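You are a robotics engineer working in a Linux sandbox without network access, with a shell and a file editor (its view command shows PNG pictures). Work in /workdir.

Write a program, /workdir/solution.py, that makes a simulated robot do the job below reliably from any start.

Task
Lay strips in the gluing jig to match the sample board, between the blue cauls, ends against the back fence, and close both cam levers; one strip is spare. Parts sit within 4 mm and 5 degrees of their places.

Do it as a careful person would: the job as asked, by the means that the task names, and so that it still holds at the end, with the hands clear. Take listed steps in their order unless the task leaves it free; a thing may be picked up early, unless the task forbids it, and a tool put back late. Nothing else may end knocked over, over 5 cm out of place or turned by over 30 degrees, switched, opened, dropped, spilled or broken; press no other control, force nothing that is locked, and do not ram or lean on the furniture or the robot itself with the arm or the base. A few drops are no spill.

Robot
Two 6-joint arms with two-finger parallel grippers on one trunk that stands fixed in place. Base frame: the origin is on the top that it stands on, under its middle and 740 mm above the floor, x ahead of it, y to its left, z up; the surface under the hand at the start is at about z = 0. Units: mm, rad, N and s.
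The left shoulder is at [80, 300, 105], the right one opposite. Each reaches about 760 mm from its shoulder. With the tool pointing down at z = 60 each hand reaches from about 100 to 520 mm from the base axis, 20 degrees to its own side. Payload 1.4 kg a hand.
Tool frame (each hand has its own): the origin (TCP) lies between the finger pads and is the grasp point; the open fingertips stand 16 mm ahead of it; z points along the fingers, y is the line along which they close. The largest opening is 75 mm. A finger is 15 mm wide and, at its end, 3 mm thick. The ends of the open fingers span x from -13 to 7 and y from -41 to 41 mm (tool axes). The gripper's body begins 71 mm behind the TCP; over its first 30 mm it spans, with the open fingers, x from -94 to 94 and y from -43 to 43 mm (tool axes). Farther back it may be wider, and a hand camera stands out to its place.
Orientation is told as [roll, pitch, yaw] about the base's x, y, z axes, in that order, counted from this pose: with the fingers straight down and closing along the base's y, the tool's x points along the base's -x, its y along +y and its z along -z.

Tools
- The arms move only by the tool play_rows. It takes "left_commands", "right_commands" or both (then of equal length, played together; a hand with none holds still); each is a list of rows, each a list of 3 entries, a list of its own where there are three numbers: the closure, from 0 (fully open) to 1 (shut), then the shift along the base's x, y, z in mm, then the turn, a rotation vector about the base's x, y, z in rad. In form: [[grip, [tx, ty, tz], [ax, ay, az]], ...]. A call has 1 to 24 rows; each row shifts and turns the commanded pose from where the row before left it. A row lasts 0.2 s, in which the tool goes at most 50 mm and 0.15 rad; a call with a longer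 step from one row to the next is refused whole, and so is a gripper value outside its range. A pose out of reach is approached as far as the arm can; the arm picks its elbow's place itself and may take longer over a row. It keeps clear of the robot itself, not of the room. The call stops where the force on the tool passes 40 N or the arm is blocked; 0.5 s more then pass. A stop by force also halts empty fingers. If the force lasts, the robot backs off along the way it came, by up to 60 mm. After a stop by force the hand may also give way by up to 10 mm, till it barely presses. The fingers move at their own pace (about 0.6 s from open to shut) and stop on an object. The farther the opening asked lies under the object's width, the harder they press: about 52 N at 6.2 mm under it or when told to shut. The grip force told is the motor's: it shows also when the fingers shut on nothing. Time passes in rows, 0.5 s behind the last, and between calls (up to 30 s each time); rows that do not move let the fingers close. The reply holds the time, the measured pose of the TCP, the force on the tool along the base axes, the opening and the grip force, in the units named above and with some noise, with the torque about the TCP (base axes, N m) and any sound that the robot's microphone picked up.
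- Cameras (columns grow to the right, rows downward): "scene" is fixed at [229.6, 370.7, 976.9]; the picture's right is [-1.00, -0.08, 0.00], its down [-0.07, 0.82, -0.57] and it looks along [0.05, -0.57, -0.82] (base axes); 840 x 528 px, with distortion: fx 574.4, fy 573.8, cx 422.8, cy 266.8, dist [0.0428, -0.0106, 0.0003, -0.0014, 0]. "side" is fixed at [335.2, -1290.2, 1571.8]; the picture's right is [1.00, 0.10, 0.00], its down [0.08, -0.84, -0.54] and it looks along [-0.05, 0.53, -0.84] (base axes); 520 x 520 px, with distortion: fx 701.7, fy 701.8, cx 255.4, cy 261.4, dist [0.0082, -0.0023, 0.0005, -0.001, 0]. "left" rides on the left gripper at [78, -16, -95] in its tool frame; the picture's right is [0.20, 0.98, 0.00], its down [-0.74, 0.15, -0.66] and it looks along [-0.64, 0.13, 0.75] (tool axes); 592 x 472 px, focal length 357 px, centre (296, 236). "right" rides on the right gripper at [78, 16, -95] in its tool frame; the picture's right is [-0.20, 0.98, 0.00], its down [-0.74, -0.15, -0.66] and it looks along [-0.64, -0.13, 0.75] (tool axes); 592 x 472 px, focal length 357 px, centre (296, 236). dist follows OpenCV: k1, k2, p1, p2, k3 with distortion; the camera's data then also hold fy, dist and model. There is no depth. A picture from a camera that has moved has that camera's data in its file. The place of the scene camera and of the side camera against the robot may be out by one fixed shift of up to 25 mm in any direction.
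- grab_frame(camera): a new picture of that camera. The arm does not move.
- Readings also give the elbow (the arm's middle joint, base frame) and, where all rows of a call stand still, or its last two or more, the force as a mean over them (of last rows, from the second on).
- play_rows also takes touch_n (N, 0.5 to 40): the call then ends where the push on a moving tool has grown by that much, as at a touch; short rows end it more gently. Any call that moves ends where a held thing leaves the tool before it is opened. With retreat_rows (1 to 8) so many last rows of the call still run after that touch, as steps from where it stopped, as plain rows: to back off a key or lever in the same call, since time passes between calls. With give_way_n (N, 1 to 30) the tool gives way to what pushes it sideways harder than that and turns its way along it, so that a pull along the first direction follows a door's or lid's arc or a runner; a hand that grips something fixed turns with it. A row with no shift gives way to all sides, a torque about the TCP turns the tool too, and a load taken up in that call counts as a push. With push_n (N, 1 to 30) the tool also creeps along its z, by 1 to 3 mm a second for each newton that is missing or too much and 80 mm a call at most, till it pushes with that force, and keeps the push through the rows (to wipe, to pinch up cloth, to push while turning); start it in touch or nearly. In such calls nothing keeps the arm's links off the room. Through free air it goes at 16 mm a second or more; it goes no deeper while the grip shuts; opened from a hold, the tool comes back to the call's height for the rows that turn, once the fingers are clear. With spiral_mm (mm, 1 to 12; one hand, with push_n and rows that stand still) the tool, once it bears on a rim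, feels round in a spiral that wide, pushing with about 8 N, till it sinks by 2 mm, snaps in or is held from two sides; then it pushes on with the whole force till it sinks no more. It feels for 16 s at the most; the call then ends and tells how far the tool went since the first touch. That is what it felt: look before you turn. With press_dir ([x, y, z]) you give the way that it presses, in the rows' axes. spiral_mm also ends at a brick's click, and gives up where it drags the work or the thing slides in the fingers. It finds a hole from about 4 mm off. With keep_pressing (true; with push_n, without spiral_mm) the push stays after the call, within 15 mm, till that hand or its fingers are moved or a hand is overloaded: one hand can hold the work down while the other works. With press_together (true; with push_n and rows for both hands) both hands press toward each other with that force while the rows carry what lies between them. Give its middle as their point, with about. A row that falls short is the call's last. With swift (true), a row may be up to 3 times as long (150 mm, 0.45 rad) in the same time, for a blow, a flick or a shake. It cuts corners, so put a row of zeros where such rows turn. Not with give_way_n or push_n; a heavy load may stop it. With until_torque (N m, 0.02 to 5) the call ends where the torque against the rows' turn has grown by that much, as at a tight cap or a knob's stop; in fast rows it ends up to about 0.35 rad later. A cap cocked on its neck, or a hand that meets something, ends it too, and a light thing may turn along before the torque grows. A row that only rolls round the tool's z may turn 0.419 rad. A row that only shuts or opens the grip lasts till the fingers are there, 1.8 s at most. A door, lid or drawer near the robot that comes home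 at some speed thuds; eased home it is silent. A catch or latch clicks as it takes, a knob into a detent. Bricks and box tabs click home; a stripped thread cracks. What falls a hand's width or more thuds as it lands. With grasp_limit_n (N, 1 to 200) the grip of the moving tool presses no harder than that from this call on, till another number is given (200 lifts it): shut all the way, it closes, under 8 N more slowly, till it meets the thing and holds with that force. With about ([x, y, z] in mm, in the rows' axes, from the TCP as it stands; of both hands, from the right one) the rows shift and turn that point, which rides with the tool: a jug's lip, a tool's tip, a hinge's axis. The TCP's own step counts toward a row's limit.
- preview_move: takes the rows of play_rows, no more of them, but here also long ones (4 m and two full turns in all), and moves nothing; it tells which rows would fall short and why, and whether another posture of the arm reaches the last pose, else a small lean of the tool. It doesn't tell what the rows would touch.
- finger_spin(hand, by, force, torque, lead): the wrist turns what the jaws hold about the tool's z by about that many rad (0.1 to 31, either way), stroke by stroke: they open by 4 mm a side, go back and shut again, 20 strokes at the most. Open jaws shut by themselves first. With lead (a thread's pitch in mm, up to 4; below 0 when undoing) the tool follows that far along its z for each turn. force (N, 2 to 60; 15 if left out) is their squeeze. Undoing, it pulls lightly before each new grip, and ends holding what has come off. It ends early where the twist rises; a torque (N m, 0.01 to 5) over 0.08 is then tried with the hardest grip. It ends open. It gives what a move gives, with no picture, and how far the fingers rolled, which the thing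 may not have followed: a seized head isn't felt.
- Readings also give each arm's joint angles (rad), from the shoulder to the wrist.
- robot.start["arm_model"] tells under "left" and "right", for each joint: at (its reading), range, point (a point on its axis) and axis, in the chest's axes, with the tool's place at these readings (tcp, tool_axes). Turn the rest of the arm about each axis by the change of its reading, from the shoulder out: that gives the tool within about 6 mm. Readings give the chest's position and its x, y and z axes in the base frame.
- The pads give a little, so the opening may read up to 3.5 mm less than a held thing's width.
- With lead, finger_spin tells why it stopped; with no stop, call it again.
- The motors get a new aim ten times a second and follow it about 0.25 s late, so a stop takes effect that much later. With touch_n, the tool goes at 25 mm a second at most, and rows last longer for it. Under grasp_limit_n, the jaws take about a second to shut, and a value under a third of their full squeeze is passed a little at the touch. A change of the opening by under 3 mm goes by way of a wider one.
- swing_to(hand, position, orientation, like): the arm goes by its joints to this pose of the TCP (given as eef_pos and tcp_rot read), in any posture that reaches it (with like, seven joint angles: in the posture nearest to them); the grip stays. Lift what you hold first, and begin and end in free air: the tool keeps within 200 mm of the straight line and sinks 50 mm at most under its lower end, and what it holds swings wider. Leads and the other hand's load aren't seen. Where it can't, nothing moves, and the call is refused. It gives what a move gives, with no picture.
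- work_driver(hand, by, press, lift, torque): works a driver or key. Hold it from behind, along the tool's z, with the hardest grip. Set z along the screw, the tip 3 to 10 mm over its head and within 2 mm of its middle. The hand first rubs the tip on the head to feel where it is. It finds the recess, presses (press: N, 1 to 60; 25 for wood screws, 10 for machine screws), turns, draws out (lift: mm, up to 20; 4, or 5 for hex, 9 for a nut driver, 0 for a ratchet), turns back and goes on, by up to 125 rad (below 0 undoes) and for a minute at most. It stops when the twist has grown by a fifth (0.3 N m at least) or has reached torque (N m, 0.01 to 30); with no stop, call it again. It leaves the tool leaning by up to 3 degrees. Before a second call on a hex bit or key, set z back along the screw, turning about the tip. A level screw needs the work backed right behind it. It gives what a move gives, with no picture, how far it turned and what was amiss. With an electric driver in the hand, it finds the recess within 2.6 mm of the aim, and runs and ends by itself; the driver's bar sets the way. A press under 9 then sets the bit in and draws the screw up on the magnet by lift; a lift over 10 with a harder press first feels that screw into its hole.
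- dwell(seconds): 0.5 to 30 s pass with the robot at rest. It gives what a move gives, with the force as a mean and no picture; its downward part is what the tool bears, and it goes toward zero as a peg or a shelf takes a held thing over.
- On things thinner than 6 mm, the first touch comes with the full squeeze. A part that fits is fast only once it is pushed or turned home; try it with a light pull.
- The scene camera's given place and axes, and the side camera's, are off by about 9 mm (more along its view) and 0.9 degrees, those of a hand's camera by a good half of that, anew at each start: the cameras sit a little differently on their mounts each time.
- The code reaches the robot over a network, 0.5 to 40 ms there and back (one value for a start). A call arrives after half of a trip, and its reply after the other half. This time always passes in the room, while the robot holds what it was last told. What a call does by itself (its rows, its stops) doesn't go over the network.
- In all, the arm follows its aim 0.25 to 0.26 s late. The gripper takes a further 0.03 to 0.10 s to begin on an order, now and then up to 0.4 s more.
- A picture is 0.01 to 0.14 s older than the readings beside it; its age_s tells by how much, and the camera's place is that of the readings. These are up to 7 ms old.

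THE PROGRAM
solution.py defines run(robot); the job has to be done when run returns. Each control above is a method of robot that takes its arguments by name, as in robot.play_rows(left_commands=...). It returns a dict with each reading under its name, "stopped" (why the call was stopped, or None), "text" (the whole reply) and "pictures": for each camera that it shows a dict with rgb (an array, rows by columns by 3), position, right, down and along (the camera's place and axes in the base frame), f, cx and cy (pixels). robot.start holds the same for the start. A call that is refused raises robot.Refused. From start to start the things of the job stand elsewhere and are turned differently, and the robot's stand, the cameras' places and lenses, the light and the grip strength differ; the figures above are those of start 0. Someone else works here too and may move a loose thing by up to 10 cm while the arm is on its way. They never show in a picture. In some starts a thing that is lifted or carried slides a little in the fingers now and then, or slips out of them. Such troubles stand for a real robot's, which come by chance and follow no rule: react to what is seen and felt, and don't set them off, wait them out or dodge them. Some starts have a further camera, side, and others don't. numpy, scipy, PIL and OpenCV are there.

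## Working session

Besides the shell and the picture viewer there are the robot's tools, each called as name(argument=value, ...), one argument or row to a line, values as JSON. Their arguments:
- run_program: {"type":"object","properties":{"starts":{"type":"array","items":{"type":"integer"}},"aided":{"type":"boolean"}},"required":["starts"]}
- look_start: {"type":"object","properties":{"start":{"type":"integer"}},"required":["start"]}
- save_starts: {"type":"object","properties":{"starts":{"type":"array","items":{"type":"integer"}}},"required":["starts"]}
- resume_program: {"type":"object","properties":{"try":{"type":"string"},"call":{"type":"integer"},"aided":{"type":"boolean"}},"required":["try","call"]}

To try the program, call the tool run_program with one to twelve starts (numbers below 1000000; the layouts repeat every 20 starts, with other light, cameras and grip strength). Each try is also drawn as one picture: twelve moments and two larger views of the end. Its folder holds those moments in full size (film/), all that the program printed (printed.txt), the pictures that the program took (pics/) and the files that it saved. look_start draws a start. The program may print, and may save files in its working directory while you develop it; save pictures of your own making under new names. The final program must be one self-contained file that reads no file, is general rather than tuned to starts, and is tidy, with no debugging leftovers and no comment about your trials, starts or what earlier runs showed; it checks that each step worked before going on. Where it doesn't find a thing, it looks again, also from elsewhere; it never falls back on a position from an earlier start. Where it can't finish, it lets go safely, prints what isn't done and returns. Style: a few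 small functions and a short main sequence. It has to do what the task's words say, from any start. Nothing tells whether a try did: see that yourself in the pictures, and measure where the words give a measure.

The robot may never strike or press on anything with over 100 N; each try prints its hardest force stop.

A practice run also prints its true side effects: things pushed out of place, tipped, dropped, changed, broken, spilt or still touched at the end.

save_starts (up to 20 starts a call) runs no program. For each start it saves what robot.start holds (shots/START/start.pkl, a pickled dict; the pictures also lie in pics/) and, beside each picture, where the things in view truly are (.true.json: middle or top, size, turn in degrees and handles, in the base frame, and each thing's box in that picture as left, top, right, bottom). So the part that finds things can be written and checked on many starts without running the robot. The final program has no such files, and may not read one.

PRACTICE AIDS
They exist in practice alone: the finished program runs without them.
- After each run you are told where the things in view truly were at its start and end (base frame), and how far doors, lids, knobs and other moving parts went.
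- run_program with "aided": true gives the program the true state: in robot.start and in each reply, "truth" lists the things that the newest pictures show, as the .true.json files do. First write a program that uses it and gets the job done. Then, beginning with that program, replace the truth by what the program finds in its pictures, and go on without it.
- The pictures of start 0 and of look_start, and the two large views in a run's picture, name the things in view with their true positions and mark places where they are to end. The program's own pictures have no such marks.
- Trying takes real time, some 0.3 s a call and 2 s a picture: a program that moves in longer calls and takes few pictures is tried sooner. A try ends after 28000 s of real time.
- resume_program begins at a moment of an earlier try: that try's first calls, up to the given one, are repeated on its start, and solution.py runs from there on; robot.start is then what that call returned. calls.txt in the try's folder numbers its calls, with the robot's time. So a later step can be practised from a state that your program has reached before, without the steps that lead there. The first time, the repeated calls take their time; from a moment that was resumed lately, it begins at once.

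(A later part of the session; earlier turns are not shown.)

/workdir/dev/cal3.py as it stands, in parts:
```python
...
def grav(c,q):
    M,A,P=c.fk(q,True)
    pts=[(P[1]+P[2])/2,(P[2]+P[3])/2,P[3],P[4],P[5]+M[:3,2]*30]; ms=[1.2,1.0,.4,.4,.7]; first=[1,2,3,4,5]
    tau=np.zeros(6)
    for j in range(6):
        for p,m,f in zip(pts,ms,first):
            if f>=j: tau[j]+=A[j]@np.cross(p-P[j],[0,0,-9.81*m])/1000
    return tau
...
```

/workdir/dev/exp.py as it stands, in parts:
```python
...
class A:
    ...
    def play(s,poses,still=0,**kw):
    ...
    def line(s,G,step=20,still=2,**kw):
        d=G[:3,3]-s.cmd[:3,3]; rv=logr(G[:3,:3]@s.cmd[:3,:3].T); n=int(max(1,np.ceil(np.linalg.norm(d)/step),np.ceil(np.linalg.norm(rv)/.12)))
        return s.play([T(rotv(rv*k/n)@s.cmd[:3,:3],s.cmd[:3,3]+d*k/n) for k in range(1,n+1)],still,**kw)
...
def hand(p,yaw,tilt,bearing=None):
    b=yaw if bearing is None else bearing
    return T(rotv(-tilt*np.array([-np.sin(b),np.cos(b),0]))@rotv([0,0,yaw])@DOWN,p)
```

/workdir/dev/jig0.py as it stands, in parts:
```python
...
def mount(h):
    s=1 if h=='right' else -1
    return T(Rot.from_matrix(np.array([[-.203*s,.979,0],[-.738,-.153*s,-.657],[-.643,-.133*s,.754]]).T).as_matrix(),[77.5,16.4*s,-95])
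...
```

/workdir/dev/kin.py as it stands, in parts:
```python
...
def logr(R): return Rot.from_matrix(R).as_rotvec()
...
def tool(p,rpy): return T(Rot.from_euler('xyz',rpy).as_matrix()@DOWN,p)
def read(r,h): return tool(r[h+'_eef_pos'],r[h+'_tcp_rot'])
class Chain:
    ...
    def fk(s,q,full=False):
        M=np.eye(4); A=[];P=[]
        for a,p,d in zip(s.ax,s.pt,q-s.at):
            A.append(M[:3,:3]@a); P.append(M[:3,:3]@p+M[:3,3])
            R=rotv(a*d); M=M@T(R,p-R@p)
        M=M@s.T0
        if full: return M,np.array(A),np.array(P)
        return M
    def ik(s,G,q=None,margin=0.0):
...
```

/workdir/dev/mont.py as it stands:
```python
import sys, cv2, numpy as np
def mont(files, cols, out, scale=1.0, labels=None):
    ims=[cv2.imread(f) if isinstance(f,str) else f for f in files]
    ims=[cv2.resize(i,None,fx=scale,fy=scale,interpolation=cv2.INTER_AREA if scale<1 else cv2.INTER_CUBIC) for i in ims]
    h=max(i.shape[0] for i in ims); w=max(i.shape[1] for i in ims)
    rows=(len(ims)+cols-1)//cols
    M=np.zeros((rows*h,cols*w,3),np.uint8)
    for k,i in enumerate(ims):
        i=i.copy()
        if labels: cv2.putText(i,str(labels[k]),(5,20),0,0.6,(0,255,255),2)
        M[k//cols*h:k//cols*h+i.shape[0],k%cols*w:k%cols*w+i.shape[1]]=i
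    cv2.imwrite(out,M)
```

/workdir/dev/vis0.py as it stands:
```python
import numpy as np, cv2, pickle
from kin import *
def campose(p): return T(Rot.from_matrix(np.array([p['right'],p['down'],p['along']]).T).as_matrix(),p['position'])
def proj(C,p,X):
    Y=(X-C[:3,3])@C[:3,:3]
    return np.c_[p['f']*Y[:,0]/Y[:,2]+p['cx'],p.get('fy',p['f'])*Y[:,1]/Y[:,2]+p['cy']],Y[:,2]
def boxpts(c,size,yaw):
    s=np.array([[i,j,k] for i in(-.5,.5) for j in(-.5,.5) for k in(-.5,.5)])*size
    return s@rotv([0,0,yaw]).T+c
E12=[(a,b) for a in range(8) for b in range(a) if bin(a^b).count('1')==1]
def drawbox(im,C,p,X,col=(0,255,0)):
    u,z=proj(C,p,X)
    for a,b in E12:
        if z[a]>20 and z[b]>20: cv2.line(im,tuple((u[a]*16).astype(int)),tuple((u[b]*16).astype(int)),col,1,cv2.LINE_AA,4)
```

```bash
cd /workdir; cat > dev/fr1.py <<'E'
import sys; sys.path.insert(0,'/workdir/dev')
from cal3 import *
np.set_printoptions(precision=2,suppress=True,linewidth=170)
for run in ('004_start0','004_start16'):
  L=pickle.load(open(f'/workdir/runs/{run}/log.pkl','rb')); h=L[1][1]; c=Chain(L[0][3],h)
  prev=np.array(L[0][3][h+'_joint angles'])[J]; X=[];E=[];TT=[]
  for i,l in enumerate(L):
    if l[0]=='pic':
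        cmd=L[i-1][2]; q=np.array(l[2][h+'_joint angles'])[J]; qc=c.ik(cmd,q)[0]
        X.append(np.degrees(q-prev)); E.append(np.degrees(q-qc)); TT.append(grav(c,q)); prev=q
  X=np.array(X);E=np.array(E);TT=np.array(TT)
  for j in range(6):
    A=np.c_[np.ones(len(X)),np.sign(X[:,j]),TT[:,j]]; ok=abs(X[:,j])>2
    co=np.linalg.lstsq(A[ok],E[ok,j],rcond=None)[0]; print(run,j,co,'rms',(A@co-E[:,j])[ok].std().round(2),ok.sum())
  for j in (1,2,3): print([(int(a),round(float(b),1)) for a,b in sorted(zip(X[:,j],E[:,j]))])
E
python3 dev/fr1.py
```

```text
004_start0 0 [ 0.02 -0.11  0.  ] rms 0.38 34
004_start0 1 [-0.85 -1.13  0.09] rms 0.5 33
004_start0 2 [11.89 -0.86 -2.16] rms 0.68 34
004_start0 3 [-0.47 -0.91  0.78] rms 0.49 32
004_start0 4 [ 0.02 -0.52 -4.8 ] rms 0.14 6
004_start0 5 [     0.03     -0.77 -47994.79] rms 0.3 36
[(-59, -0.2), (-54, -0.0), (-48, 0.1), (-46, 0.5), (-35, 0.5), (-24, 0.9), (-24, 1.0), (-24, 0.6), (-20, 0.8), (-19, 0.6), (-18, 0.7), (-10, 0.8), (-9, 1.2), (-8, 1.9), (-2, 0.8), (-2, 1.3), (-1, 1.3), (-1, -0.4), (0, -1.0), (4, -0.7), (5, -1.1), (8, -1.7), (9, -1.4), (9, -0.9), (13, -1.3), (14, -0.9), (17, -1.2), (18, -1.8), (19, -0.3), (25, -0.8), (26, -1.7), (29, -0.6), (35, -1.6), (38, -1.8), (43, -0.8), (49, -2.5)]
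[(-71, 4.0), (-52, 2.0), (-49, 0.8), (-37, 2.2), (-34, 1.4), (-31, 2.2), (-26, 0.3), (-24, 1.8), (-24, 1.0), (-21, -0.1), (-21, 0.7), (-14, 2.0), (-11, 1.3), (-10, 0.3), (-8, 1.4), (-8, 0.7), (-8, 1.1), (-1, 1.6), (0, 1.7), (3, -0.7), (3, -0.8), (11, -1.4), (12, -0.8), (12, -0.2), (14, -0.2), (22, -0.7), (24, -0.4), (24, -0.4), (25, -0.1), (27, -1.8), (29, -0.7), (38, -0.7), (60, -0.7), (62, -0.3), (63, -0.1), (64, -0.5)]
[(-26, 1.0), (-19, 0.6), (-17, 1.3), (-16, 0.6), (-14, 1.0), (-13, 0.9), (-11, 0.5), (-11, 0.6), (-11, 1.2), (-8, 0.6), (-8, 0.7), (-8, 1.1), (-6, 1.7), (-4, 1.0), (-3, 0.9), (-3, 0.9), (-2, -0.4), (-2, 0.7), (-2, 1.0), (0, -0.6), (0, 0.0), (0, 0.2), (0, 0.5), (4, -1.3), (5, -0.2), (6, -1.6), (7, -1.1), (10, -0.9), (10, -1.4), (14, -2.6), (14, -1.0), (15, -0.3), (16, -0.6), (18, -1.2), (20, -0.9), (26, -1.2)]
004_start16 0 [-0.07 -0.14  0.  ] rms 0.38 36
004_start16 1 [-0.41 -1.11  0.07] rms 0.43 35
004_start16 2 [ 7.24 -0.77 -1.33] rms 0.57 33
004_start16 3 [-0.2  -0.68  0.5 ] rms 0.29 29
004_start16 4 [ 0.01 -0.71  0.61] rms 0.16 8
004_start16 5 [  -0.09   -0.83 6797.6 ] rms 0.33 36
[(-48, 1.1), (-44, 0.3), (-33, 0.5), (-30, 0.7), (-25, 0.7), (-23, 0.9), (-23, 1.7), (-18, 1.1), (-16, 1.3), (-15, 0.9), (-14, 1.4), (-12, 0.3), (-9, 1.1), (-5, 1.2), (-3, 1.4), (-3, 0.8), (-2, 2.2), (-2, 1.6), (0, -0.4), (3, -0.6), (5, -0.6), (6, -1.5), (6, -0.6), (8, -1.1), (9, -0.8), (11, -0.8), (12, -1.1), (13, -0.7), (15, -0.7), (17, -2.0), (19, -1.1), (24, -0.9), (33, -1.9), (39, -0.9), (42, -0.9), (46, -1.0)]
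[(-60, 0.5), (-51, 0.9), (-41, 2.6), (-38, 1.0), (-32, 0.8), (-29, 0.5), (-25, 2.1), (-20, 0.7), (-17, 1.1), (-14, 2.2), (-12, 1.4), (-12, 1.3), (-8, 0.3), (-6, 1.1), (-3, 0.8), (-3, 0.1), (-3, -0.5), (0, 1.6), (0, 0.2), (1, -0.6), (4, -0.1), (7, -0.5), (10, -0.4), (11, -0.4), (12, -0.4), (15, -0.6), (18, -1.1), (19, -1.2), (23, -0.9), (24, -0.3), (27, -0.9), (31, -0.6), (33, -0.4), (36, -0.5), (50, -0.9), (60, -1.6)]
[(-24, 1.0), (-22, 0.8), (-20, 0.6), (-15, 0.4), (-12, 1.0), (-8, 1.0), (-7, 1.0), (-6, 0.8), (-5, 0.5), (-5, 0.8), (-4, 0.8), (-4, 0.1), (-3, 0.5), (-3, 0.8), (-2, 0.7), (-2, 0.3), (-2, 1.2), (-1, 0.2), (-1, 0.7), (-1, 0.3), (0, -0.4), (0, 0.4), (0, 0.1), (1, -0.8), (3, -0.6), (6, -0.4), (6, -0.6), (7, -1.0), (7, -0.4), (8, -0.4), (8, -0.7), (13, -1.3), (13, -1.2), (21, -0.5), (22, -0.8), (27, -0.7)]
```

```bash
cd /workdir; cat > solution.py <<'E'
import sys; sys.path.insert(0,'/workdir/dev')
from exp import *
np.set_printoptions(precision=1,suppress=True,linewidth=170)
BAND=np.radians([.45,1.1,.9,.8,.6,.8])
def err(a,G):
    M=read(a.r,a.h); return np.r_[M[:3,3]-G[:3,3],np.degrees(logr(M[:3,:3]@G[:3,:3].T))]
def servo(a,G,k,n=5,still=1):
    qg=a.c.ik(G,a.q())[0]; out=[]
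    for it in range(n):
        q=a.c.ik(read(a.r,a.h),a.q())[0]; qc=a.c.ik(a.cmd,q)[0]; e=qg-q; s=np.sign(e); lead=qc-q
        new=np.where(abs(e)>np.radians(.08),qg+s*np.maximum(s*lead,k*BAND),qc) if k else qc+e
        a.line(a.c.fk(new),10,still); x=err(a,G); out.append((np.linalg.norm(x[:3]),np.linalg.norm(x[3:])))
    return np.array(out)
def run(robot):
    log=[('start',None,None,robot.start)]
    a=A(robot,'right',log); rng=np.random.default_rng(1)
    for p in ([300,-400,130],[302,-401,131],[320,-300,120]):
        t=a.r['clock']; a.r=robot.swing_to(hand='right',position=p,orientation=[0,-.1,0]); a.cmd=tool(p,[0,-.1,0]); print('swing',err(a,a.cmd),a.r['clock']-t)
        a.play([],3); print('   ',err(a,a.cmd))
    for k,still in ((0,1),(.5,1),(.8,1),(1.,1),(.8,3)):
        R=[]
        for i in range(8):
            G=hand(np.array([330,-280,90])+rng.uniform(-1,1,3)*[8,8,8],rng.uniform(-.03,.03),.15)
            R.append(servo(a,G,k,5,still))
        R=np.array(R); print(k,still,'mm',R[:,:,0].mean(0),R[:,:,0].max(0),'deg',R[:,:,1].mean(0),R[:,:,1].max(0))
    # slow ramp, one joint at a time
    for j in range(6):
        q0=a.c.ik(a.cmd,a.q())[0]; tr=[]
        for d in list(np.arange(.3,3.1,.3))+list(np.arange(2.7,-.1,-.3)):
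            q=q0.copy(); q[j]+=np.radians(d); a.line(a.c.fk(q),20,0); tr.append(np.degrees(a.q()[j]-q0[j]))
        print(j,np.round(tr,2).tolist())
    pickle.dump(log,open('log.pkl','wb'))
E
```

```text
(no output)
```

run_program(
  starts=[1],
  aided=true,
)

```text
start 1: the program ran to its end; ended at 310 s after 326 calls; force stops 0; side effects: none; picture: runs/005_start1/film.png
truly, at the start (base frame, mm): blue caul middle [244.0, 59.0, 20.0], turned 21.0 degrees; wide walnut strip middle [286.0, -557.0, 11.0], turned -2.0 degrees; narrow maple strip middle [327.0, 78.0, 11.0], turned -6.0 degrees; narrow padauk strip middle [398.0, -590.0, 11.0], turned -3.0 degrees; narrow maple strip middle [512.0, 104.0, 11.0], turned -2.0 degrees; wide cherry strip middle [115.0, -56.0, 11.0], turned 2.0 degrees; narrow maple strip middle [144.0, -509.0, 11.0], turned -163.0 degrees; narrow padauk strip middle [452.0, 60.0, 11.0], turned 5.0 degrees; narrow maple strip middle [611.0, -457.0, 11.0], turned 3.0 degrees; wide walnut strip middle [383.0, 69.0, 11.0], turned 3.0 degrees; blue caul middle [457.0, -617.0, 20.0], turned -3.0 degrees; narrow walnut strip middle [335.0, -575.0, 11.0], turned 1.0 degrees; near cam lever middle [279.0, -380.0, 31.0], turned to 0.0 degrees (shut 0.0, open 100.0); far cam lever middle [389.0, -380.0, 31.0], turned to 0.0 degrees (shut 0.0, open 100.0)
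truly, at the end (base frame, mm): blue caul middle [244.0, 59.0, 20.0], turned 21.0 degrees; wide walnut strip middle [286.0, -557.0, 11.0], turned -2.0 degrees; narrow maple strip middle [327.0, 78.0, 11.0], turned -6.0 degrees; narrow padauk strip middle [398.0, -590.0, 11.0], turned -3.0 degrees; narrow maple strip middle [512.0, 104.0, 11.0], turned -2.0 degrees; wide cherry strip middle [115.0, -56.0, 11.0], turned 2.0 degrees; narrow maple strip middle [144.0, -509.0, 11.0], turned -163.0 degrees; narrow padauk strip middle [452.0, 60.0, 11.0], turned 5.0 degrees; narrow maple strip middle [611.0, -457.0, 11.0], turned 3.0 degrees; wide walnut strip middle [383.0, 69.0, 11.0], turned 3.0 degrees; blue caul middle [457.0, -617.0, 20.0], turned -3.0 degrees; near cam lever middle [279.0, -380.0, 31.0], turned to 0.0 degrees (shut 0.0, open 100.0); far cam lever middle [389.0, -380.0, 31.0], turned to 0.0 degrees (shut 0.0, open 100.0); narrow walnut strip middle [335.0, -575.0, 11.0], turned 1.0 degrees; striped sample board middle [653.0, -205.0, 125.0], turned -90.0 degrees
truly, parts that move: near cam lever turns from 0 (shut) to 100 (open) degrees: 0 at the start, 0 to 0 on the way, 0 at the end; far cam lever turns from 0 (shut) to 100 (open) degrees: 0 at the start, 0 to 0 on the way, 0 at the end
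swing [-1.1 -3.3  2.4 -0.   0.9  2.4] 1.3
    [ 0.3 -0.6  1.5  0.1  0.6  0.4]
swing [-1.9  0.   0.5  0.1  0.6  0.3] 0.7000000000000002
    [-1.9  0.   0.5  0.1  0.6  0.3]
swing [-0.2  1.9  2.3  1.1  0.5  2.5] 1.0
    [0.2 2.4 2.2 0.7 0.5 0.6]
0 1 mm [5.1 1.9 1.6 1.4 1.2] [11.   3.8  2.5  2.3  2. ] deg [0.7 0.5 0.3 0.3 0.3] [1.5 0.8 0.5 0.4 0.4]
0.5 1 mm [2.5 1.6 0.9 0.7 0.9] [3.9 2.4 1.4 1.4 3. ] deg [0.5 0.3 0.3 0.2 0.2] [0.8 0.5 0.4 0.3 0.4]
0.8 1 mm [2.9 1.4 1.1 1.2 1.1] [5.2 2.7 1.6 2.  1.6] deg [0.5 0.3 0.2 0.3 0.2] [1.1 0.5 0.3 0.3 0.4]
1.0 1 mm [2.2 1.4 1.3 1.3 1.3] [2.9 3.1 1.9 1.7 2. ] deg [0.4 0.4 0.3 0.3 0.3] [0.6 0.6 0.4 0.6 0.6]
0.8 3 mm [2.1 1.2 1.4 1.4 1.1] [3.1 2.1 2.5 2.7 1.6] deg [0.3 0.3 0.3 0.3 0.2] [0.6 0.5 0.7 0.5 0.3]
0 [0.5, 0.5, 0.61, 0.9, 1.19, 1.53, 1.59, 1.99, 2.22, 2.62, 2.62, 2.5, 2.28, 2.22, 1.93, 1.82, 1.42, 1.19, 0.5, 0.38]
1 [-0.79, -0.44, -0.04, -0.04, 0.36, 0.82, 0.93, 1.16, 1.45, 1.56, 1.73, 1.62, 1.62, 1.62, 1.62, 1.62, 1.62, 1.62, 1.05, 1.05]
2 [-0.22, 0.07, 0.07, 0.7, 0.76, 1.1, 1.5, 1.79, 1.96, 2.08, 2.08, 2.08, 2.08, 2.08, 2.08, 2.08, 2.08, 1.9, 1.56, 1.27]
3 [0.53, 0.64, 0.64, 0.64, 0.64, 0.7, 1.21, 1.33, 1.79, 1.9, 1.9, 1.9, 1.9, 1.9, 1.9, 1.9, 1.9, 1.5, 1.39, 1.1]
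4 [0.38, 0.38, 0.38, 0.5, 0.5, 0.78, 1.01, 1.18, 1.47, 2.1, 2.16, 2.16, 2.16, 2.1, 2.1, 1.99, 1.7, 1.47, 0.9, 0.9]
5 [0.2, 0.2, 0.2, 0.37, 0.6, 1.0, 1.29, 1.46, 1.81, 2.21, 2.26, 2.21, 2.21, 2.21, 2.21, 1.86, 1.58, 1.46, 0.89, 0.66]
```

```bash
cd /workdir; cat > dev/see.py <<'E'
import cv2
import numpy as np
from scipy.spatial import ConvexHull
from scipy.spatial.transform import Rotation

DEG = np.pi / 180

# Colour classes. Each look of a class (lit, shaded, glaring) is a mean and a spread of
# (log R/G, log G/B, log brightness), counted from the colour of the table.
TABLE, PLATE, PALE, BROWN, RED, BLUE, DARK = range(7)
LOOKS = [
    (TABLE, (0, 0, 0), (.04, .055, .25)), (TABLE, (0, .08, -.8), (.055, .1, .45)),
    (PLATE, (.08, -.06, .7), (.035, .045, .3)), (PLATE, (.11, -.02, .1), (.035, .06, .3)),
    (PALE, (.16, .11, .7), (.05, .08, .27)), (PALE, (.24, .26, .15), (.055, .13, .38)),
    (BROWN, (.48, .38, -.15), (.08, .14, .3)), (BROWN, (.48, .62, -1), (.11, .2, .38)),
    (BROWN, (.28, .03, .2), (.08, .08, .3)),
    (RED, (1, .5, -.7), (.14, .28, .5)), (RED, (.6, 0, .1), (.2, .1, .3)),
    (BLUE, (-.7, -.55, -.4), (.33, .13, .55)), (BLUE, (-.18, -.35, .4), (.14, .1, .3)),
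    (DARK, (.08, -.1, -1), (.08, .11, .45)),
]


def turn(vector):
    return cv2.Rodrigues(np.asarray(vector, float))[0]


def turn_of(matrix):
    return Rotation.from_matrix(matrix[:3, :3]).as_rotvec()


def frame(place, axes=np.eye(3)):
    pose = np.eye(4)
    pose[:3, :3], pose[:3, 3] = axes, place
    return pose


def flat(x, y, yaw=0.0, z=0.0):
    return frame([x, y, z], turn([0, 0, yaw]))


def twist(six):
    return frame(six[:3], turn(six[3:]))


def carry(pose, points):
    return np.asarray(points) @ pose[:3, :3].T + pose[:3, 3]


def heading(pose):
    return np.arctan2(pose[1, 0], pose[0, 0])


inv = np.linalg.inv
norm = np.linalg.norm


class Shape:
    """A convex solid: its face planes and closely spaced points on its edges."""

    def __init__(self, colour, corners):
        self.colour, self.corners = colour, np.array(corners, float)
        hull = ConvexHull(self.corners)
        self.planes = np.unique(hull.equations.round(5), axis=0)
        edges = []
        for i, others in enumerate(hull.neighbors):
            for k, j in enumerate(others):
                one, two = hull.equations[i, :3], hull.equations[j, :3]
                if i < j and one @ two < .9999:
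                    a, b = self.corners[np.delete(hull.simplices[i], k)]
                    n = int(norm(b - a) / 1.5) + 1
                    at = a + np.outer((np.arange(n) + .5) / n, b - a)
                    rest = np.r_[(b - a) / norm(b - a), one, two, norm(b - a) / n]
                    edges.append(np.c_[at, np.tile(rest, (n, 1))])
        self.edges = np.vstack(edges)


def box(colour, xs, ys, zs):
    return Shape(colour, [(x, y, z) for x in xs for y in ys for z in zs])


def drum(colour, x, y, radius, zs):
    return Shape(colour, [(x + radius * np.cos(a), y + radius * np.sin(a), z)
                          for a in np.arange(24) * 15 * DEG for z in zs])


class Body:
    """A rigid thing, placed against its parent, with the covariance of that place."""

    def __init__(self, name, shapes, pose, parent=None):
        self.name, self.shapes, self.pose, self.parent = name, shapes, pose, parent
        self.doubt = np.zeros((6, 6))

    def loosen(self, mm=(0, 0, 0), degrees=(0, 0, 0)):
        self.doubt = self.doubt + np.diag(np.r_[mm, np.multiply(degrees, DEG)] ** 2)
        return self

    def world(self):
        return self.pose if self.parent is None else self.parent.world() @ self.pose

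    def rides_on(self, other):
        return self is other or (self.parent is not None and self.parent.rides_on(other))


class View:
    """One picture, freed of distortion, with the body that stands for its camera."""

    def __init__(self, picture, camera):
        rgb, self.f, self.camera = picture["rgb"], picture["f"], camera
        self.centre = np.array([picture["cx"], picture["cy"]]) - .5
        if "dist" in picture:
            ideal = np.array([[self.f, 0, self.centre[0]], [0, self.f, self.centre[1]], [0, 0, 1]])
            real = ideal.copy()
            real[1, 1] = picture["fy"]
            rgb = cv2.undistort(rgb, real, np.array(picture["dist"], float), None, ideal)
        self.rgb = cv2.GaussianBlur(rgb.astype(np.float32), (0, 0), .6)
        self.size = np.array(rgb.shape[1::-1])
        r, g, b = cv2.split(np.log(self.rgb + 12))
        self.tone = cv2.merge([r - g, g - b, (r + g + b) / 3])

    def project(self, points):
        """Pixels of points in the base frame; far outside the picture if behind the camera."""
        seen = carry(inv(self.camera.world()), points)
        depth = seen[..., 2:]
        return np.where(depth > 5, self.f * seen[..., :2] / np.maximum(depth, 5) + self.centre, -1e4)

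    def inside(self, pixels, border=4):
        return np.all((pixels > border) & (pixels < self.size - 1 - border), axis=-1)

    def rays(self, pixels):
        return np.c_[(pixels - self.centre) / self.f, np.ones(len(pixels))] @ self.camera.world()[:3, :3].T

    def cast(self, pixels, bodies):
        """What each pixel shows: its depth, the body's index (-1 for the table) and the colour."""
        eye, rays = self.camera.world()[:3, 3], self.rays(pixels)
        depth = -eye[2] / np.minimum(rays[:, 2], -1e-3)
        owner, colour = np.full(len(rays), -1), np.full(len(rays), TABLE)
        for index, body in enumerate(bodies):
            pose = body.world()
            for shape in body.shapes:
                corners = self.project(carry(pose, shape.corners))
                near = np.arange(len(rays))
                if corners.max() < -9e3:
                    continue
                if corners.min() > -9e3:
                    near = near[np.all((pixels >= corners.min(0)) & (pixels <= corners.max(0)), 1)]
                slope = rays[near] @ pose[:3, :3] @ shape.planes[:, :3].T + 1e-12
                meet = -(shape.planes @ inv(pose) @ np.r_[eye, 1]) / slope
                enter = np.where(slope < 0, meet, 0).max(1)
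                hit = (enter > 0) & (enter < np.where(slope > 0, meet, 1e9).min(1)) & (enter < depth[near])
                depth[near[hit]], owner[near[hit]], colour[near[hit]] = enter[hit], index, shape.colour
        return depth, owner, colour

    def classify(self, bodies):
        """Balance the picture on table and jig plate, and give each pixel its class odds."""
        pixels = np.mgrid[4:self.size[0] - 4:8, 4:self.size[1] - 4:8].reshape(2, -1).T
        depth, _, colour = self.cast(pixels, bodies)
        ground = self.camera.world()[:3, 3] + self.rays(pixels) * depth[:, None]
        tone = self.tone[pixels[:, 1], pixels[:, 0]]
        usable = (abs(ground[:, 0] - 350) < 300) & (abs(ground[:, 1]) < 750)
        table = usable & (colour == TABLE) & (abs(tone[:, 0] + .04) < .14) & (abs(tone[:, 1] - .08) < .2)
        table &= (tone[:, 2] > 3.8) & (tone[:, 2] < 5.3)
        plate = (colour == PLATE) & (abs(tone[:, 0]) < .2) & (abs(tone[:, 1]) < .2) & (tone[:, 2] > 4.6)
        votes = np.r_[tone[table], tone[plate] - LOOKS[2][1], np.tile([-.04, .09, 4.55], (20, 1))]
        self.tone -= np.median(votes, 0).astype(np.float32)
        odds = np.zeros((DARK + 1, *self.tone.shape[:2]), np.float32)
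        for colour, mean, spread in LOOKS:
            off = cv2.transform(self.tone, np.c_[np.diag(1 / np.array(spread)), -np.divide(mean, spread)])
            np.maximum(odds[colour], (1 + cv2.transform(off * off, np.full((1, 3), 1 / 8))) ** -5, out=odds[colour])
        self.odds = odds / (odds.sum(0) + .004)

    def odds_at(self, colours, pixels, odds=None):
        x, y = (np.clip(pixels[..., i] + .5, 0, self.size[i] - 1).astype(int) for i in (0, 1))
        return (self.odds if odds is None else odds)[colours, y, x]


class Outline:
    """The edge points of the bodies that a view should show, and the colours on their two sides."""

    def __init__(self, view, bodies, spacing=5.0):
        eye, rows = view.camera.world()[:3, 3], []
        for index, body in enumerate(bodies):
            pose = body.world()
            edges = np.vstack([shape.edges for shape in body.shapes])
            sight = carry(inv(pose), eye) - edges[:, :3]
            one, two = (np.sum(edges[:, k:k + 3] * sight, 1) > 0 for k in (6, 9))
            sharp = np.sum(edges[:, 6:9] * edges[:, 9:12], 1) < .5
            edges = edges[(one != two) | (one & two & sharp)]
            points = carry(pose, edges[:, :3])
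            pixels = view.project(points)
            step = view.project(points + edges[:, 3:6] @ pose[:3, :3].T * edges[:, 12:]) - pixels
            length = norm(step, axis=1) * view.inside(pixels)
            keep = np.diff(np.cumsum(np.minimum(length, spacing)) // spacing, prepend=0) > 0
            rows.append(np.c_[points, pixels, step[:, ::-1] * [-1, 1] / (length[:, None] + 1e-9),
                              np.full(len(points), index)][keep])
        rows = np.vstack(rows)
        depth = carry(inv(view.camera.world()), rows[:, :3])[:, 2]
        sides = [view.cast(rows[:, 3:5] + k * rows[:, 5:7], bodies) for k in (-2, 2)]
        shown = view.cast(rows[:, 3:5], bodies)[0] > depth - 1.5
        shown &= (sides[0][1] == rows[:, 7]) | (sides[1][1] == rows[:, 7])
        rows = rows[shown]
        self.points, self.pixels, self.normals = rows[:, :3], rows[:, 3:5], rows[:, 5:7]
        self.owner = rows[:, 7].astype(int)
        self.colours = [side[2][shown] for side in sides]
        self.view, self.bodies = view, bodies

    def motion(self, mover):
        """How the pixels move with a small twist of the mover: points by 2 by 6."""
        sign = np.array([body.rides_on(mover) for body in self.bodies])[self.owner] * 1.0
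        sign -= self.view.camera.rides_on(mover)
        pose, camera = mover.world(), self.view.camera.world()
        axes = pose[:3, :3].T
        spin = np.cross(axes, (self.points - pose[:3, 3])[:, None])
        moves = np.concatenate([np.broadcast_to(axes, spin.shape), spin], 1) @ camera[:3, :3]
        seen = carry(inv(camera), self.points)[:, None]
        shift = (moves[..., :2] - seen[..., :2] / seen[..., 2:] * moves[..., 2:]) * self.view.f / seen[..., 2:]
        return shift.transpose(0, 2, 1) * sign[:, None, None]

    def edges_near(self, reach):
        """Offsets along each normal, and how well an edge of the expected colours shows there."""
        offsets = np.arange(-reach - 1, reach + 1.1, .5)
        line = self.pixels[:, None] + offsets[:, None] * self.normals[:, None]
        along = self.normals[:, None, ::-1] * [1.3, -1.3]
        profile = sum(cv2.remap(self.view.rgb, (line + k * along).astype(np.float32), None, cv2.INTER_LINEAR,
                                borderMode=cv2.BORDER_REPLICATE) for k in (-1, 0, 1)) / 3
        step = profile[:, 3:] - profile[:, :-3]
        grey = step.mean(2, keepdims=True)
        size = np.sqrt(grey[..., 0] ** 2 + 3 * np.sum((step - grey) ** 2, 2))
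        before, size, after = size[:, :-2], size[:, 1:-1], size[:, 2:]
        peak = (size > before) & (size >= after)
        offsets = offsets[2:-3] + .25 + peak * .25 * (after - before) / np.maximum(2 * size - before - after, 1e-6)
        level = profile[:, 2:-3].mean(2) + 25
        merit = peak * np.clip((size / level - .035) / .12, 0, 1)
        line = self.pixels[:, None] + offsets[..., None] * self.normals[:, None]
        for k, colours in zip((-2.5, 2.5), self.colours):
            merit = merit * (.25 + .75 * np.sqrt(self.view.odds_at(colours[:, None], line + k * self.normals[:, None])))
        return offsets, merit


def search(outline, motion, start, rng):
    """The unit-normal step of one mover that best lays the outline's colours on the picture's."""
    use = (outline.colours[0] != outline.colours[1]) & (np.abs(motion).sum((1, 2)) > 0)
    use &= (outline.colours[0] != DARK) & (outline.colours[1] != DARK) | (outline.view.camera.parent is None)
    use = rng.permutation(np.flatnonzero(use))[:350]
    if len(use) < 8:
        return start
    pixels, normals, motion = outline.pixels[use], outline.normals[use], motion[use]
    mean, spread, best = start, 1.4 * np.eye(len(start)), start
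    for count, gap in ((1500, 6), (500, 5), (400, 4), (300, 3), (300, 2.5)):
        tries = np.r_[[best], mean + rng.normal(size=(count, len(start))) @ spread.T]
        at = pixels + np.einsum("nik,tk->tni", motion, tries - start, optimize=True)
        one, two = (outline.view.odds_at(colours[use], at + k * normals)
                    for k, colours in zip((-gap, gap), outline.colours))
        score = (one + two + 2 * one * two).sum(1) * 20 / max(len(use), 60) - .5 * np.sum(tries ** 2, 1)
        elite = tries[np.argsort(-score)[:25]]
        best, mean = elite[0], (elite[0] + elite.mean(0)) / 2
        spread = np.linalg.cholesky(np.cov(elite.T) * 1.5 + 1e-4 * np.eye(len(start)))
    return best


def fit(view, bodies, movers):
    """Move the movers, within their doubt, till the bodies' edges lie on the picture's.

    Gives for each body the number of edge points in view and the share of them that was found."""
    rng = np.random.default_rng(0)
    roots = []
    for mover in movers:
        size, axes = np.linalg.eigh(mover.doubt)
        roots.append(axes[:, size > 1e-9] * np.sqrt(size[size > 1e-9]))
    spans = np.split(np.arange(sum(root.shape[1] for root in roots)), np.cumsum([r.shape[1] for r in roots])[:-1])
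    starts, state = [mover.pose for mover in movers], np.zeros(spans[-1][-1] + 1)

    def settle():
        for mover, start, root, span in zip(movers, starts, roots, spans):
            mover.pose = start @ twist(root @ state[span])
        return Outline(view, bodies)

    outline = settle()
    for mover, root, span in zip(movers, roots, spans):
        motion = outline.motion(mover) @ root
        if np.abs(motion).max(initial=0) > 3:
            state[span] = search(outline, motion, state[span], rng)
            outline = settle()
    for widths in ((4, 3, 3, 2), (2, 2, 1.5, 1), (1, 1, .8)):
        if len(outline.owner) < 5:
            return np.zeros(len(bodies)), np.zeros(len(bodies))
        slope = np.hstack([np.einsum("ni,nik->nk", outline.normals, outline.motion(mover) @ root)
                           for mover, root in zip(movers, roots)])
        offsets, merit = outline.edges_near(3 * widths[0])
        base = state.copy()
        for width in widths:
            miss = offsets - (slope @ (state - base))[:, None]
            weight = merit * np.exp(-.5 * (miss / width) ** 2)
            total = weight.sum(1)
            found = total / (total + .1)
            miss = (weight * miss).sum(1) / (total + 1e-9)
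            weighted = slope.T * found / (2 + width ** 2)
            firmness = weighted @ slope + np.eye(len(state))
            state += np.linalg.solve(firmness, weighted @ miss - state)
        owner = outline.owner
        outline = settle()
    doubt = inv(firmness)
    for mover, root, span in zip(movers, roots, spans):
        mover.doubt = root @ doubt[np.ix_(span, span)] @ root.T
    count = np.bincount(owner, minlength=len(bodies))
    return count, np.bincount(owner, found, len(bodies)) / np.maximum(count, 1)
E
cat > dev/t1.py <<'E'
import os; os.environ['OMP_NUM_THREADS']='1'; os.environ['OPENBLAS_NUM_THREADS']='1'
import sys,pickle,time,json; sys.path.insert(0,'/workdir/dev')
from see import *
from kin import Chain,J,read
from vis0 import campose
from jig0 import mount,P0
from mont import mont
np.set_printoptions(precision=1,suppress=True,linewidth=170)
COL=dict(maple=PALE,walnut=BROWN,cherry=BROWN,padauk=RED,caul=BLUE)
def parts(tr):
    return [Body(t['name'],[box(COL[t['name'].split()[1]],(-100,100),(-t['size'][0]/2,t['size'][0]/2),(0,t['size'][2]))],flat(*t['centre'][:2],np.radians(t['yaw']+90))) for t in tr if 'size' in t and 'sample' not in t['name']]
def jig(p,piv):
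    j=Body('jig',[box(PLATE,(p['px0'],p['px1']),(p['py0'],p['py1']),(0,p['pz'])),box(PALE,(p['sx0'],p['sx1']),(p['sy0'],p['sy1']),(p['pz'],p['sz'])),box(PALE,(p['bx0'],p['bx1']),(p['by0'],p['sy0']),(p['pz'],p['bz']))],flat(*piv[:2]))
    sh=[drum(PALE,p['cx'],p['cy'],p['cr'],(p['cz0'],p['cz1'])),box(PALE,(p['ax0'],p['ax1']),(-p['aw'],p['aw']),(p['az0'],p['az1'])),drum(RED,p['hd'],0,p['hr'],(p['az1'],p['hz']))]
    return [j]+[Body('lever',sh,flat(dx,0,p['ang']/100),j) for dx in (0,110)]
P0=dict(P0,cx=0,cy=-18)
F0=dict(tx=3,tbx=-8,tt=2,kz=-10,kt=6.5,kx=3,sz=-50,st=22,sx=4,bx=-50)
def fingers(w,tool,f=F0):
    sh=[]
    for s in(-1,1):
        kb=f['tbx']+(f['bx']-f['tbx'])*(16-f['kz'])/(16-f['sz'])
        tip=[(f['tx'],0,16),(f['tx'],f['tt'],16),(f['tbx'],0,16),(f['tbx'],f['tt'],16)]
        knee=[(f['kx'],0,f['kz']),(f['kx'],f['kt'],f['kz']),(kb,0,f['kz']),(kb,f['kt']-2,f['kz'])]
        top=[(f['sx'],0,f['sz']),(f['sx'],f['st'],f['sz']),(f['bx'],0,f['sz']),(f['bx'],f['st']-5,f['sz'])]
        end=[(x,y,-90) for x,y,z in top]
        for P in(tip+knee,knee+top+end): sh.append(Shape(DARK,[(x,s*(y+w/2),z) for x,y,z in P]))
    sh.append(box(DARK,(-60,5),(-150,150),(-120,-65)))
    return Body('fingers',sh,np.eye(4),tool)
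def draw(v,bodies,z=1):
    im=cv2.resize(v.rgb[...,::-1].astype(np.uint8),None,fx=z,fy=z,interpolation=cv2.INTER_CUBIC); o=Outline(v,bodies,3)
    for k in o.pixels: cv2.circle(im,tuple((((k+.5)*z-.5)*16).astype(int)),8,(0,255,0),-1,cv2.LINE_AA,4)
    return im
def drawodds(v):
    c=np.array([(0,140,0),(255,255,255),(0,255,255),(0,90,160),(0,0,255),(255,0,0),(90,0,90)],np.float32)
    return np.einsum('khw,kc->hwc',v.odds,c).astype(np.uint8)
if __name__=='__main__':
 ims=[]; out=[]
 for run in ('004_start0','004_start16'):
  L=pickle.load(open(f'/workdir/runs/{run}/log.pkl','rb'))
  tr=L[0][3]['truth']; piv=[t for t in tr if t['name']=='near cam lever'][0]['pivot']; W=parts(tr)+jig(P0,piv)
  M=None
  for k,(tag,h,r,g) in enumerate([l for l in L if l[0]=='pic']):
    t=time.time()
    tool=Body('tool',[],read(r,h)).loosen((6,6,4),(2.5,2.5,2.5))
    if M is None: cam=Body('cam',[],mount(h),tool).loosen((4,4,4),(.5,.5,.5)); M=1
    cam.parent=tool
    v=View(g['pictures'][h],cam); fi=fingers(r[h+'_width'],tool); B=W+[fi]; v.classify(B)
    if k<6: fit(v,[fi],[cam])
    n,q=fit(v,B,[tool]); qq=(n*q)[:-1].sum()/n[:-1].sum()
    print(k,round(qq,2),round(q[-1],2),round(time.time()-t,1),end=' | '); out.append((run,k,cam.world(),qq))
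    if k in (2,5,6,7,10,22): ims.append(draw(v,B)) if run=='004_start0' or k in(2,5,7) else 0
    if k in (2,5,6) and run=='004_start0': ims.append(drawodds(v))
  print(cam.pose[:3,3])
 mont(ims,4,'/workdir/view/a.png',.75); pickle.dump(out,open('/workdir/dev/hcams3.pkl','wb'))
E
python3 dev/t1.py
```

```text
0 0.71 0.23 1.0 | 1 0.74 0.28 0.9 | 2 0.75 0.29 1.0 | 3 0.7 0.25 1.0 | 4 0.72 0.18 0.8 | 5 0.79 0.23 0.7 | 6 0.68 0.3 0.9 | 7 0.74 0.26 0.8 | 8 0.7 0.28 0.9 | 9 0.75 0.24 0.8 | 10 0.84 0.2 0.7 | 11 0.71 0.23 0.8 | 12 0.82 0.23 0.8 | 13 0.71 0.27 0.8 | 14 0.83 0.24 0.7 | 15 0.82 0.28 0.9 | 16 0.8 0.23 0.9 | 17 0.75 0.28 0.8 | 18 0.81 0.26 0.9 | 19 0.78 0.28 0.8 | 20 0.71 0.25 0.7 | 21 0.73 0.24 0.8 | 22 0.76 0.15 0.6 | 23 0.77 0.18 0.7 | 24 0.82 0.23 0.8 | 25 0.77 0.22 0.7 | 26 0.71 0.28 0.6 | 27 0.77 0.28 0.7 | 28 0.8 0.19 0.8 | 29 0.76 0.22 0.8 | 30 0.71 0.25 0.7 | 31 0.78 0.33 0.5 | 32 0.77 0.24 0.5 | 33 0.79 0.28 0.5 | 34 0.82 0.16 0.5 | 35 0.68 0.23 0.6 | [ 75.6  19.1 -95.2]
0 0.69 0.2 0.8 | 1 0.8 0.18 0.8 | 2 0.61 0.2 1.2 | 3 0.65 0.2 1.0 | 4 0.7 0.13 0.9 | 5 0.77 0.19 0.8 | 6 0.7 0.19 0.7 | 7 0.74 0.25 0.6 | 8 0.68 0.21 0.8 | 9 0.83 0.18 0.7 | 10 0.65 0.14 0.7 | 11 0.83 0.12 0.7 | 12 0.82 0.2 0.8 | 13 0.82 0.21 0.7 | 14 0.73 0.19 0.6 | 15 0.84 0.17 0.5 | 16 0.74 0.12 0.8 | 17 0.87 0.1 0.6 | 18 0.83 0.18 0.6 | 19 0.71 0.17 0.8 | 20 0.83 0.18 0.6 | 21 0.71 0.16 0.7 | 22 0.7 0.14 0.8 | 23 0.82 0.13 0.7 | 24 0.82 0.19 0.8 | 25 0.75 0.2 1.0 | 26 0.74 0.19 0.8 | 27 0.83 0.15 0.7 | 28 0.87 0.12 0.6 | 29 0.74 0.15 1.0 | 30 0.78 0.2 1.1 | 31 0.81 0.15 0.9 | 32 0.77 0.17 1.0 | 33 0.68 0.19 1.2 | 34 0.7 0.15 1.0 | 35 0.86 0.11 0.7 | [ 76.3 -20.5 -94. ]
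```

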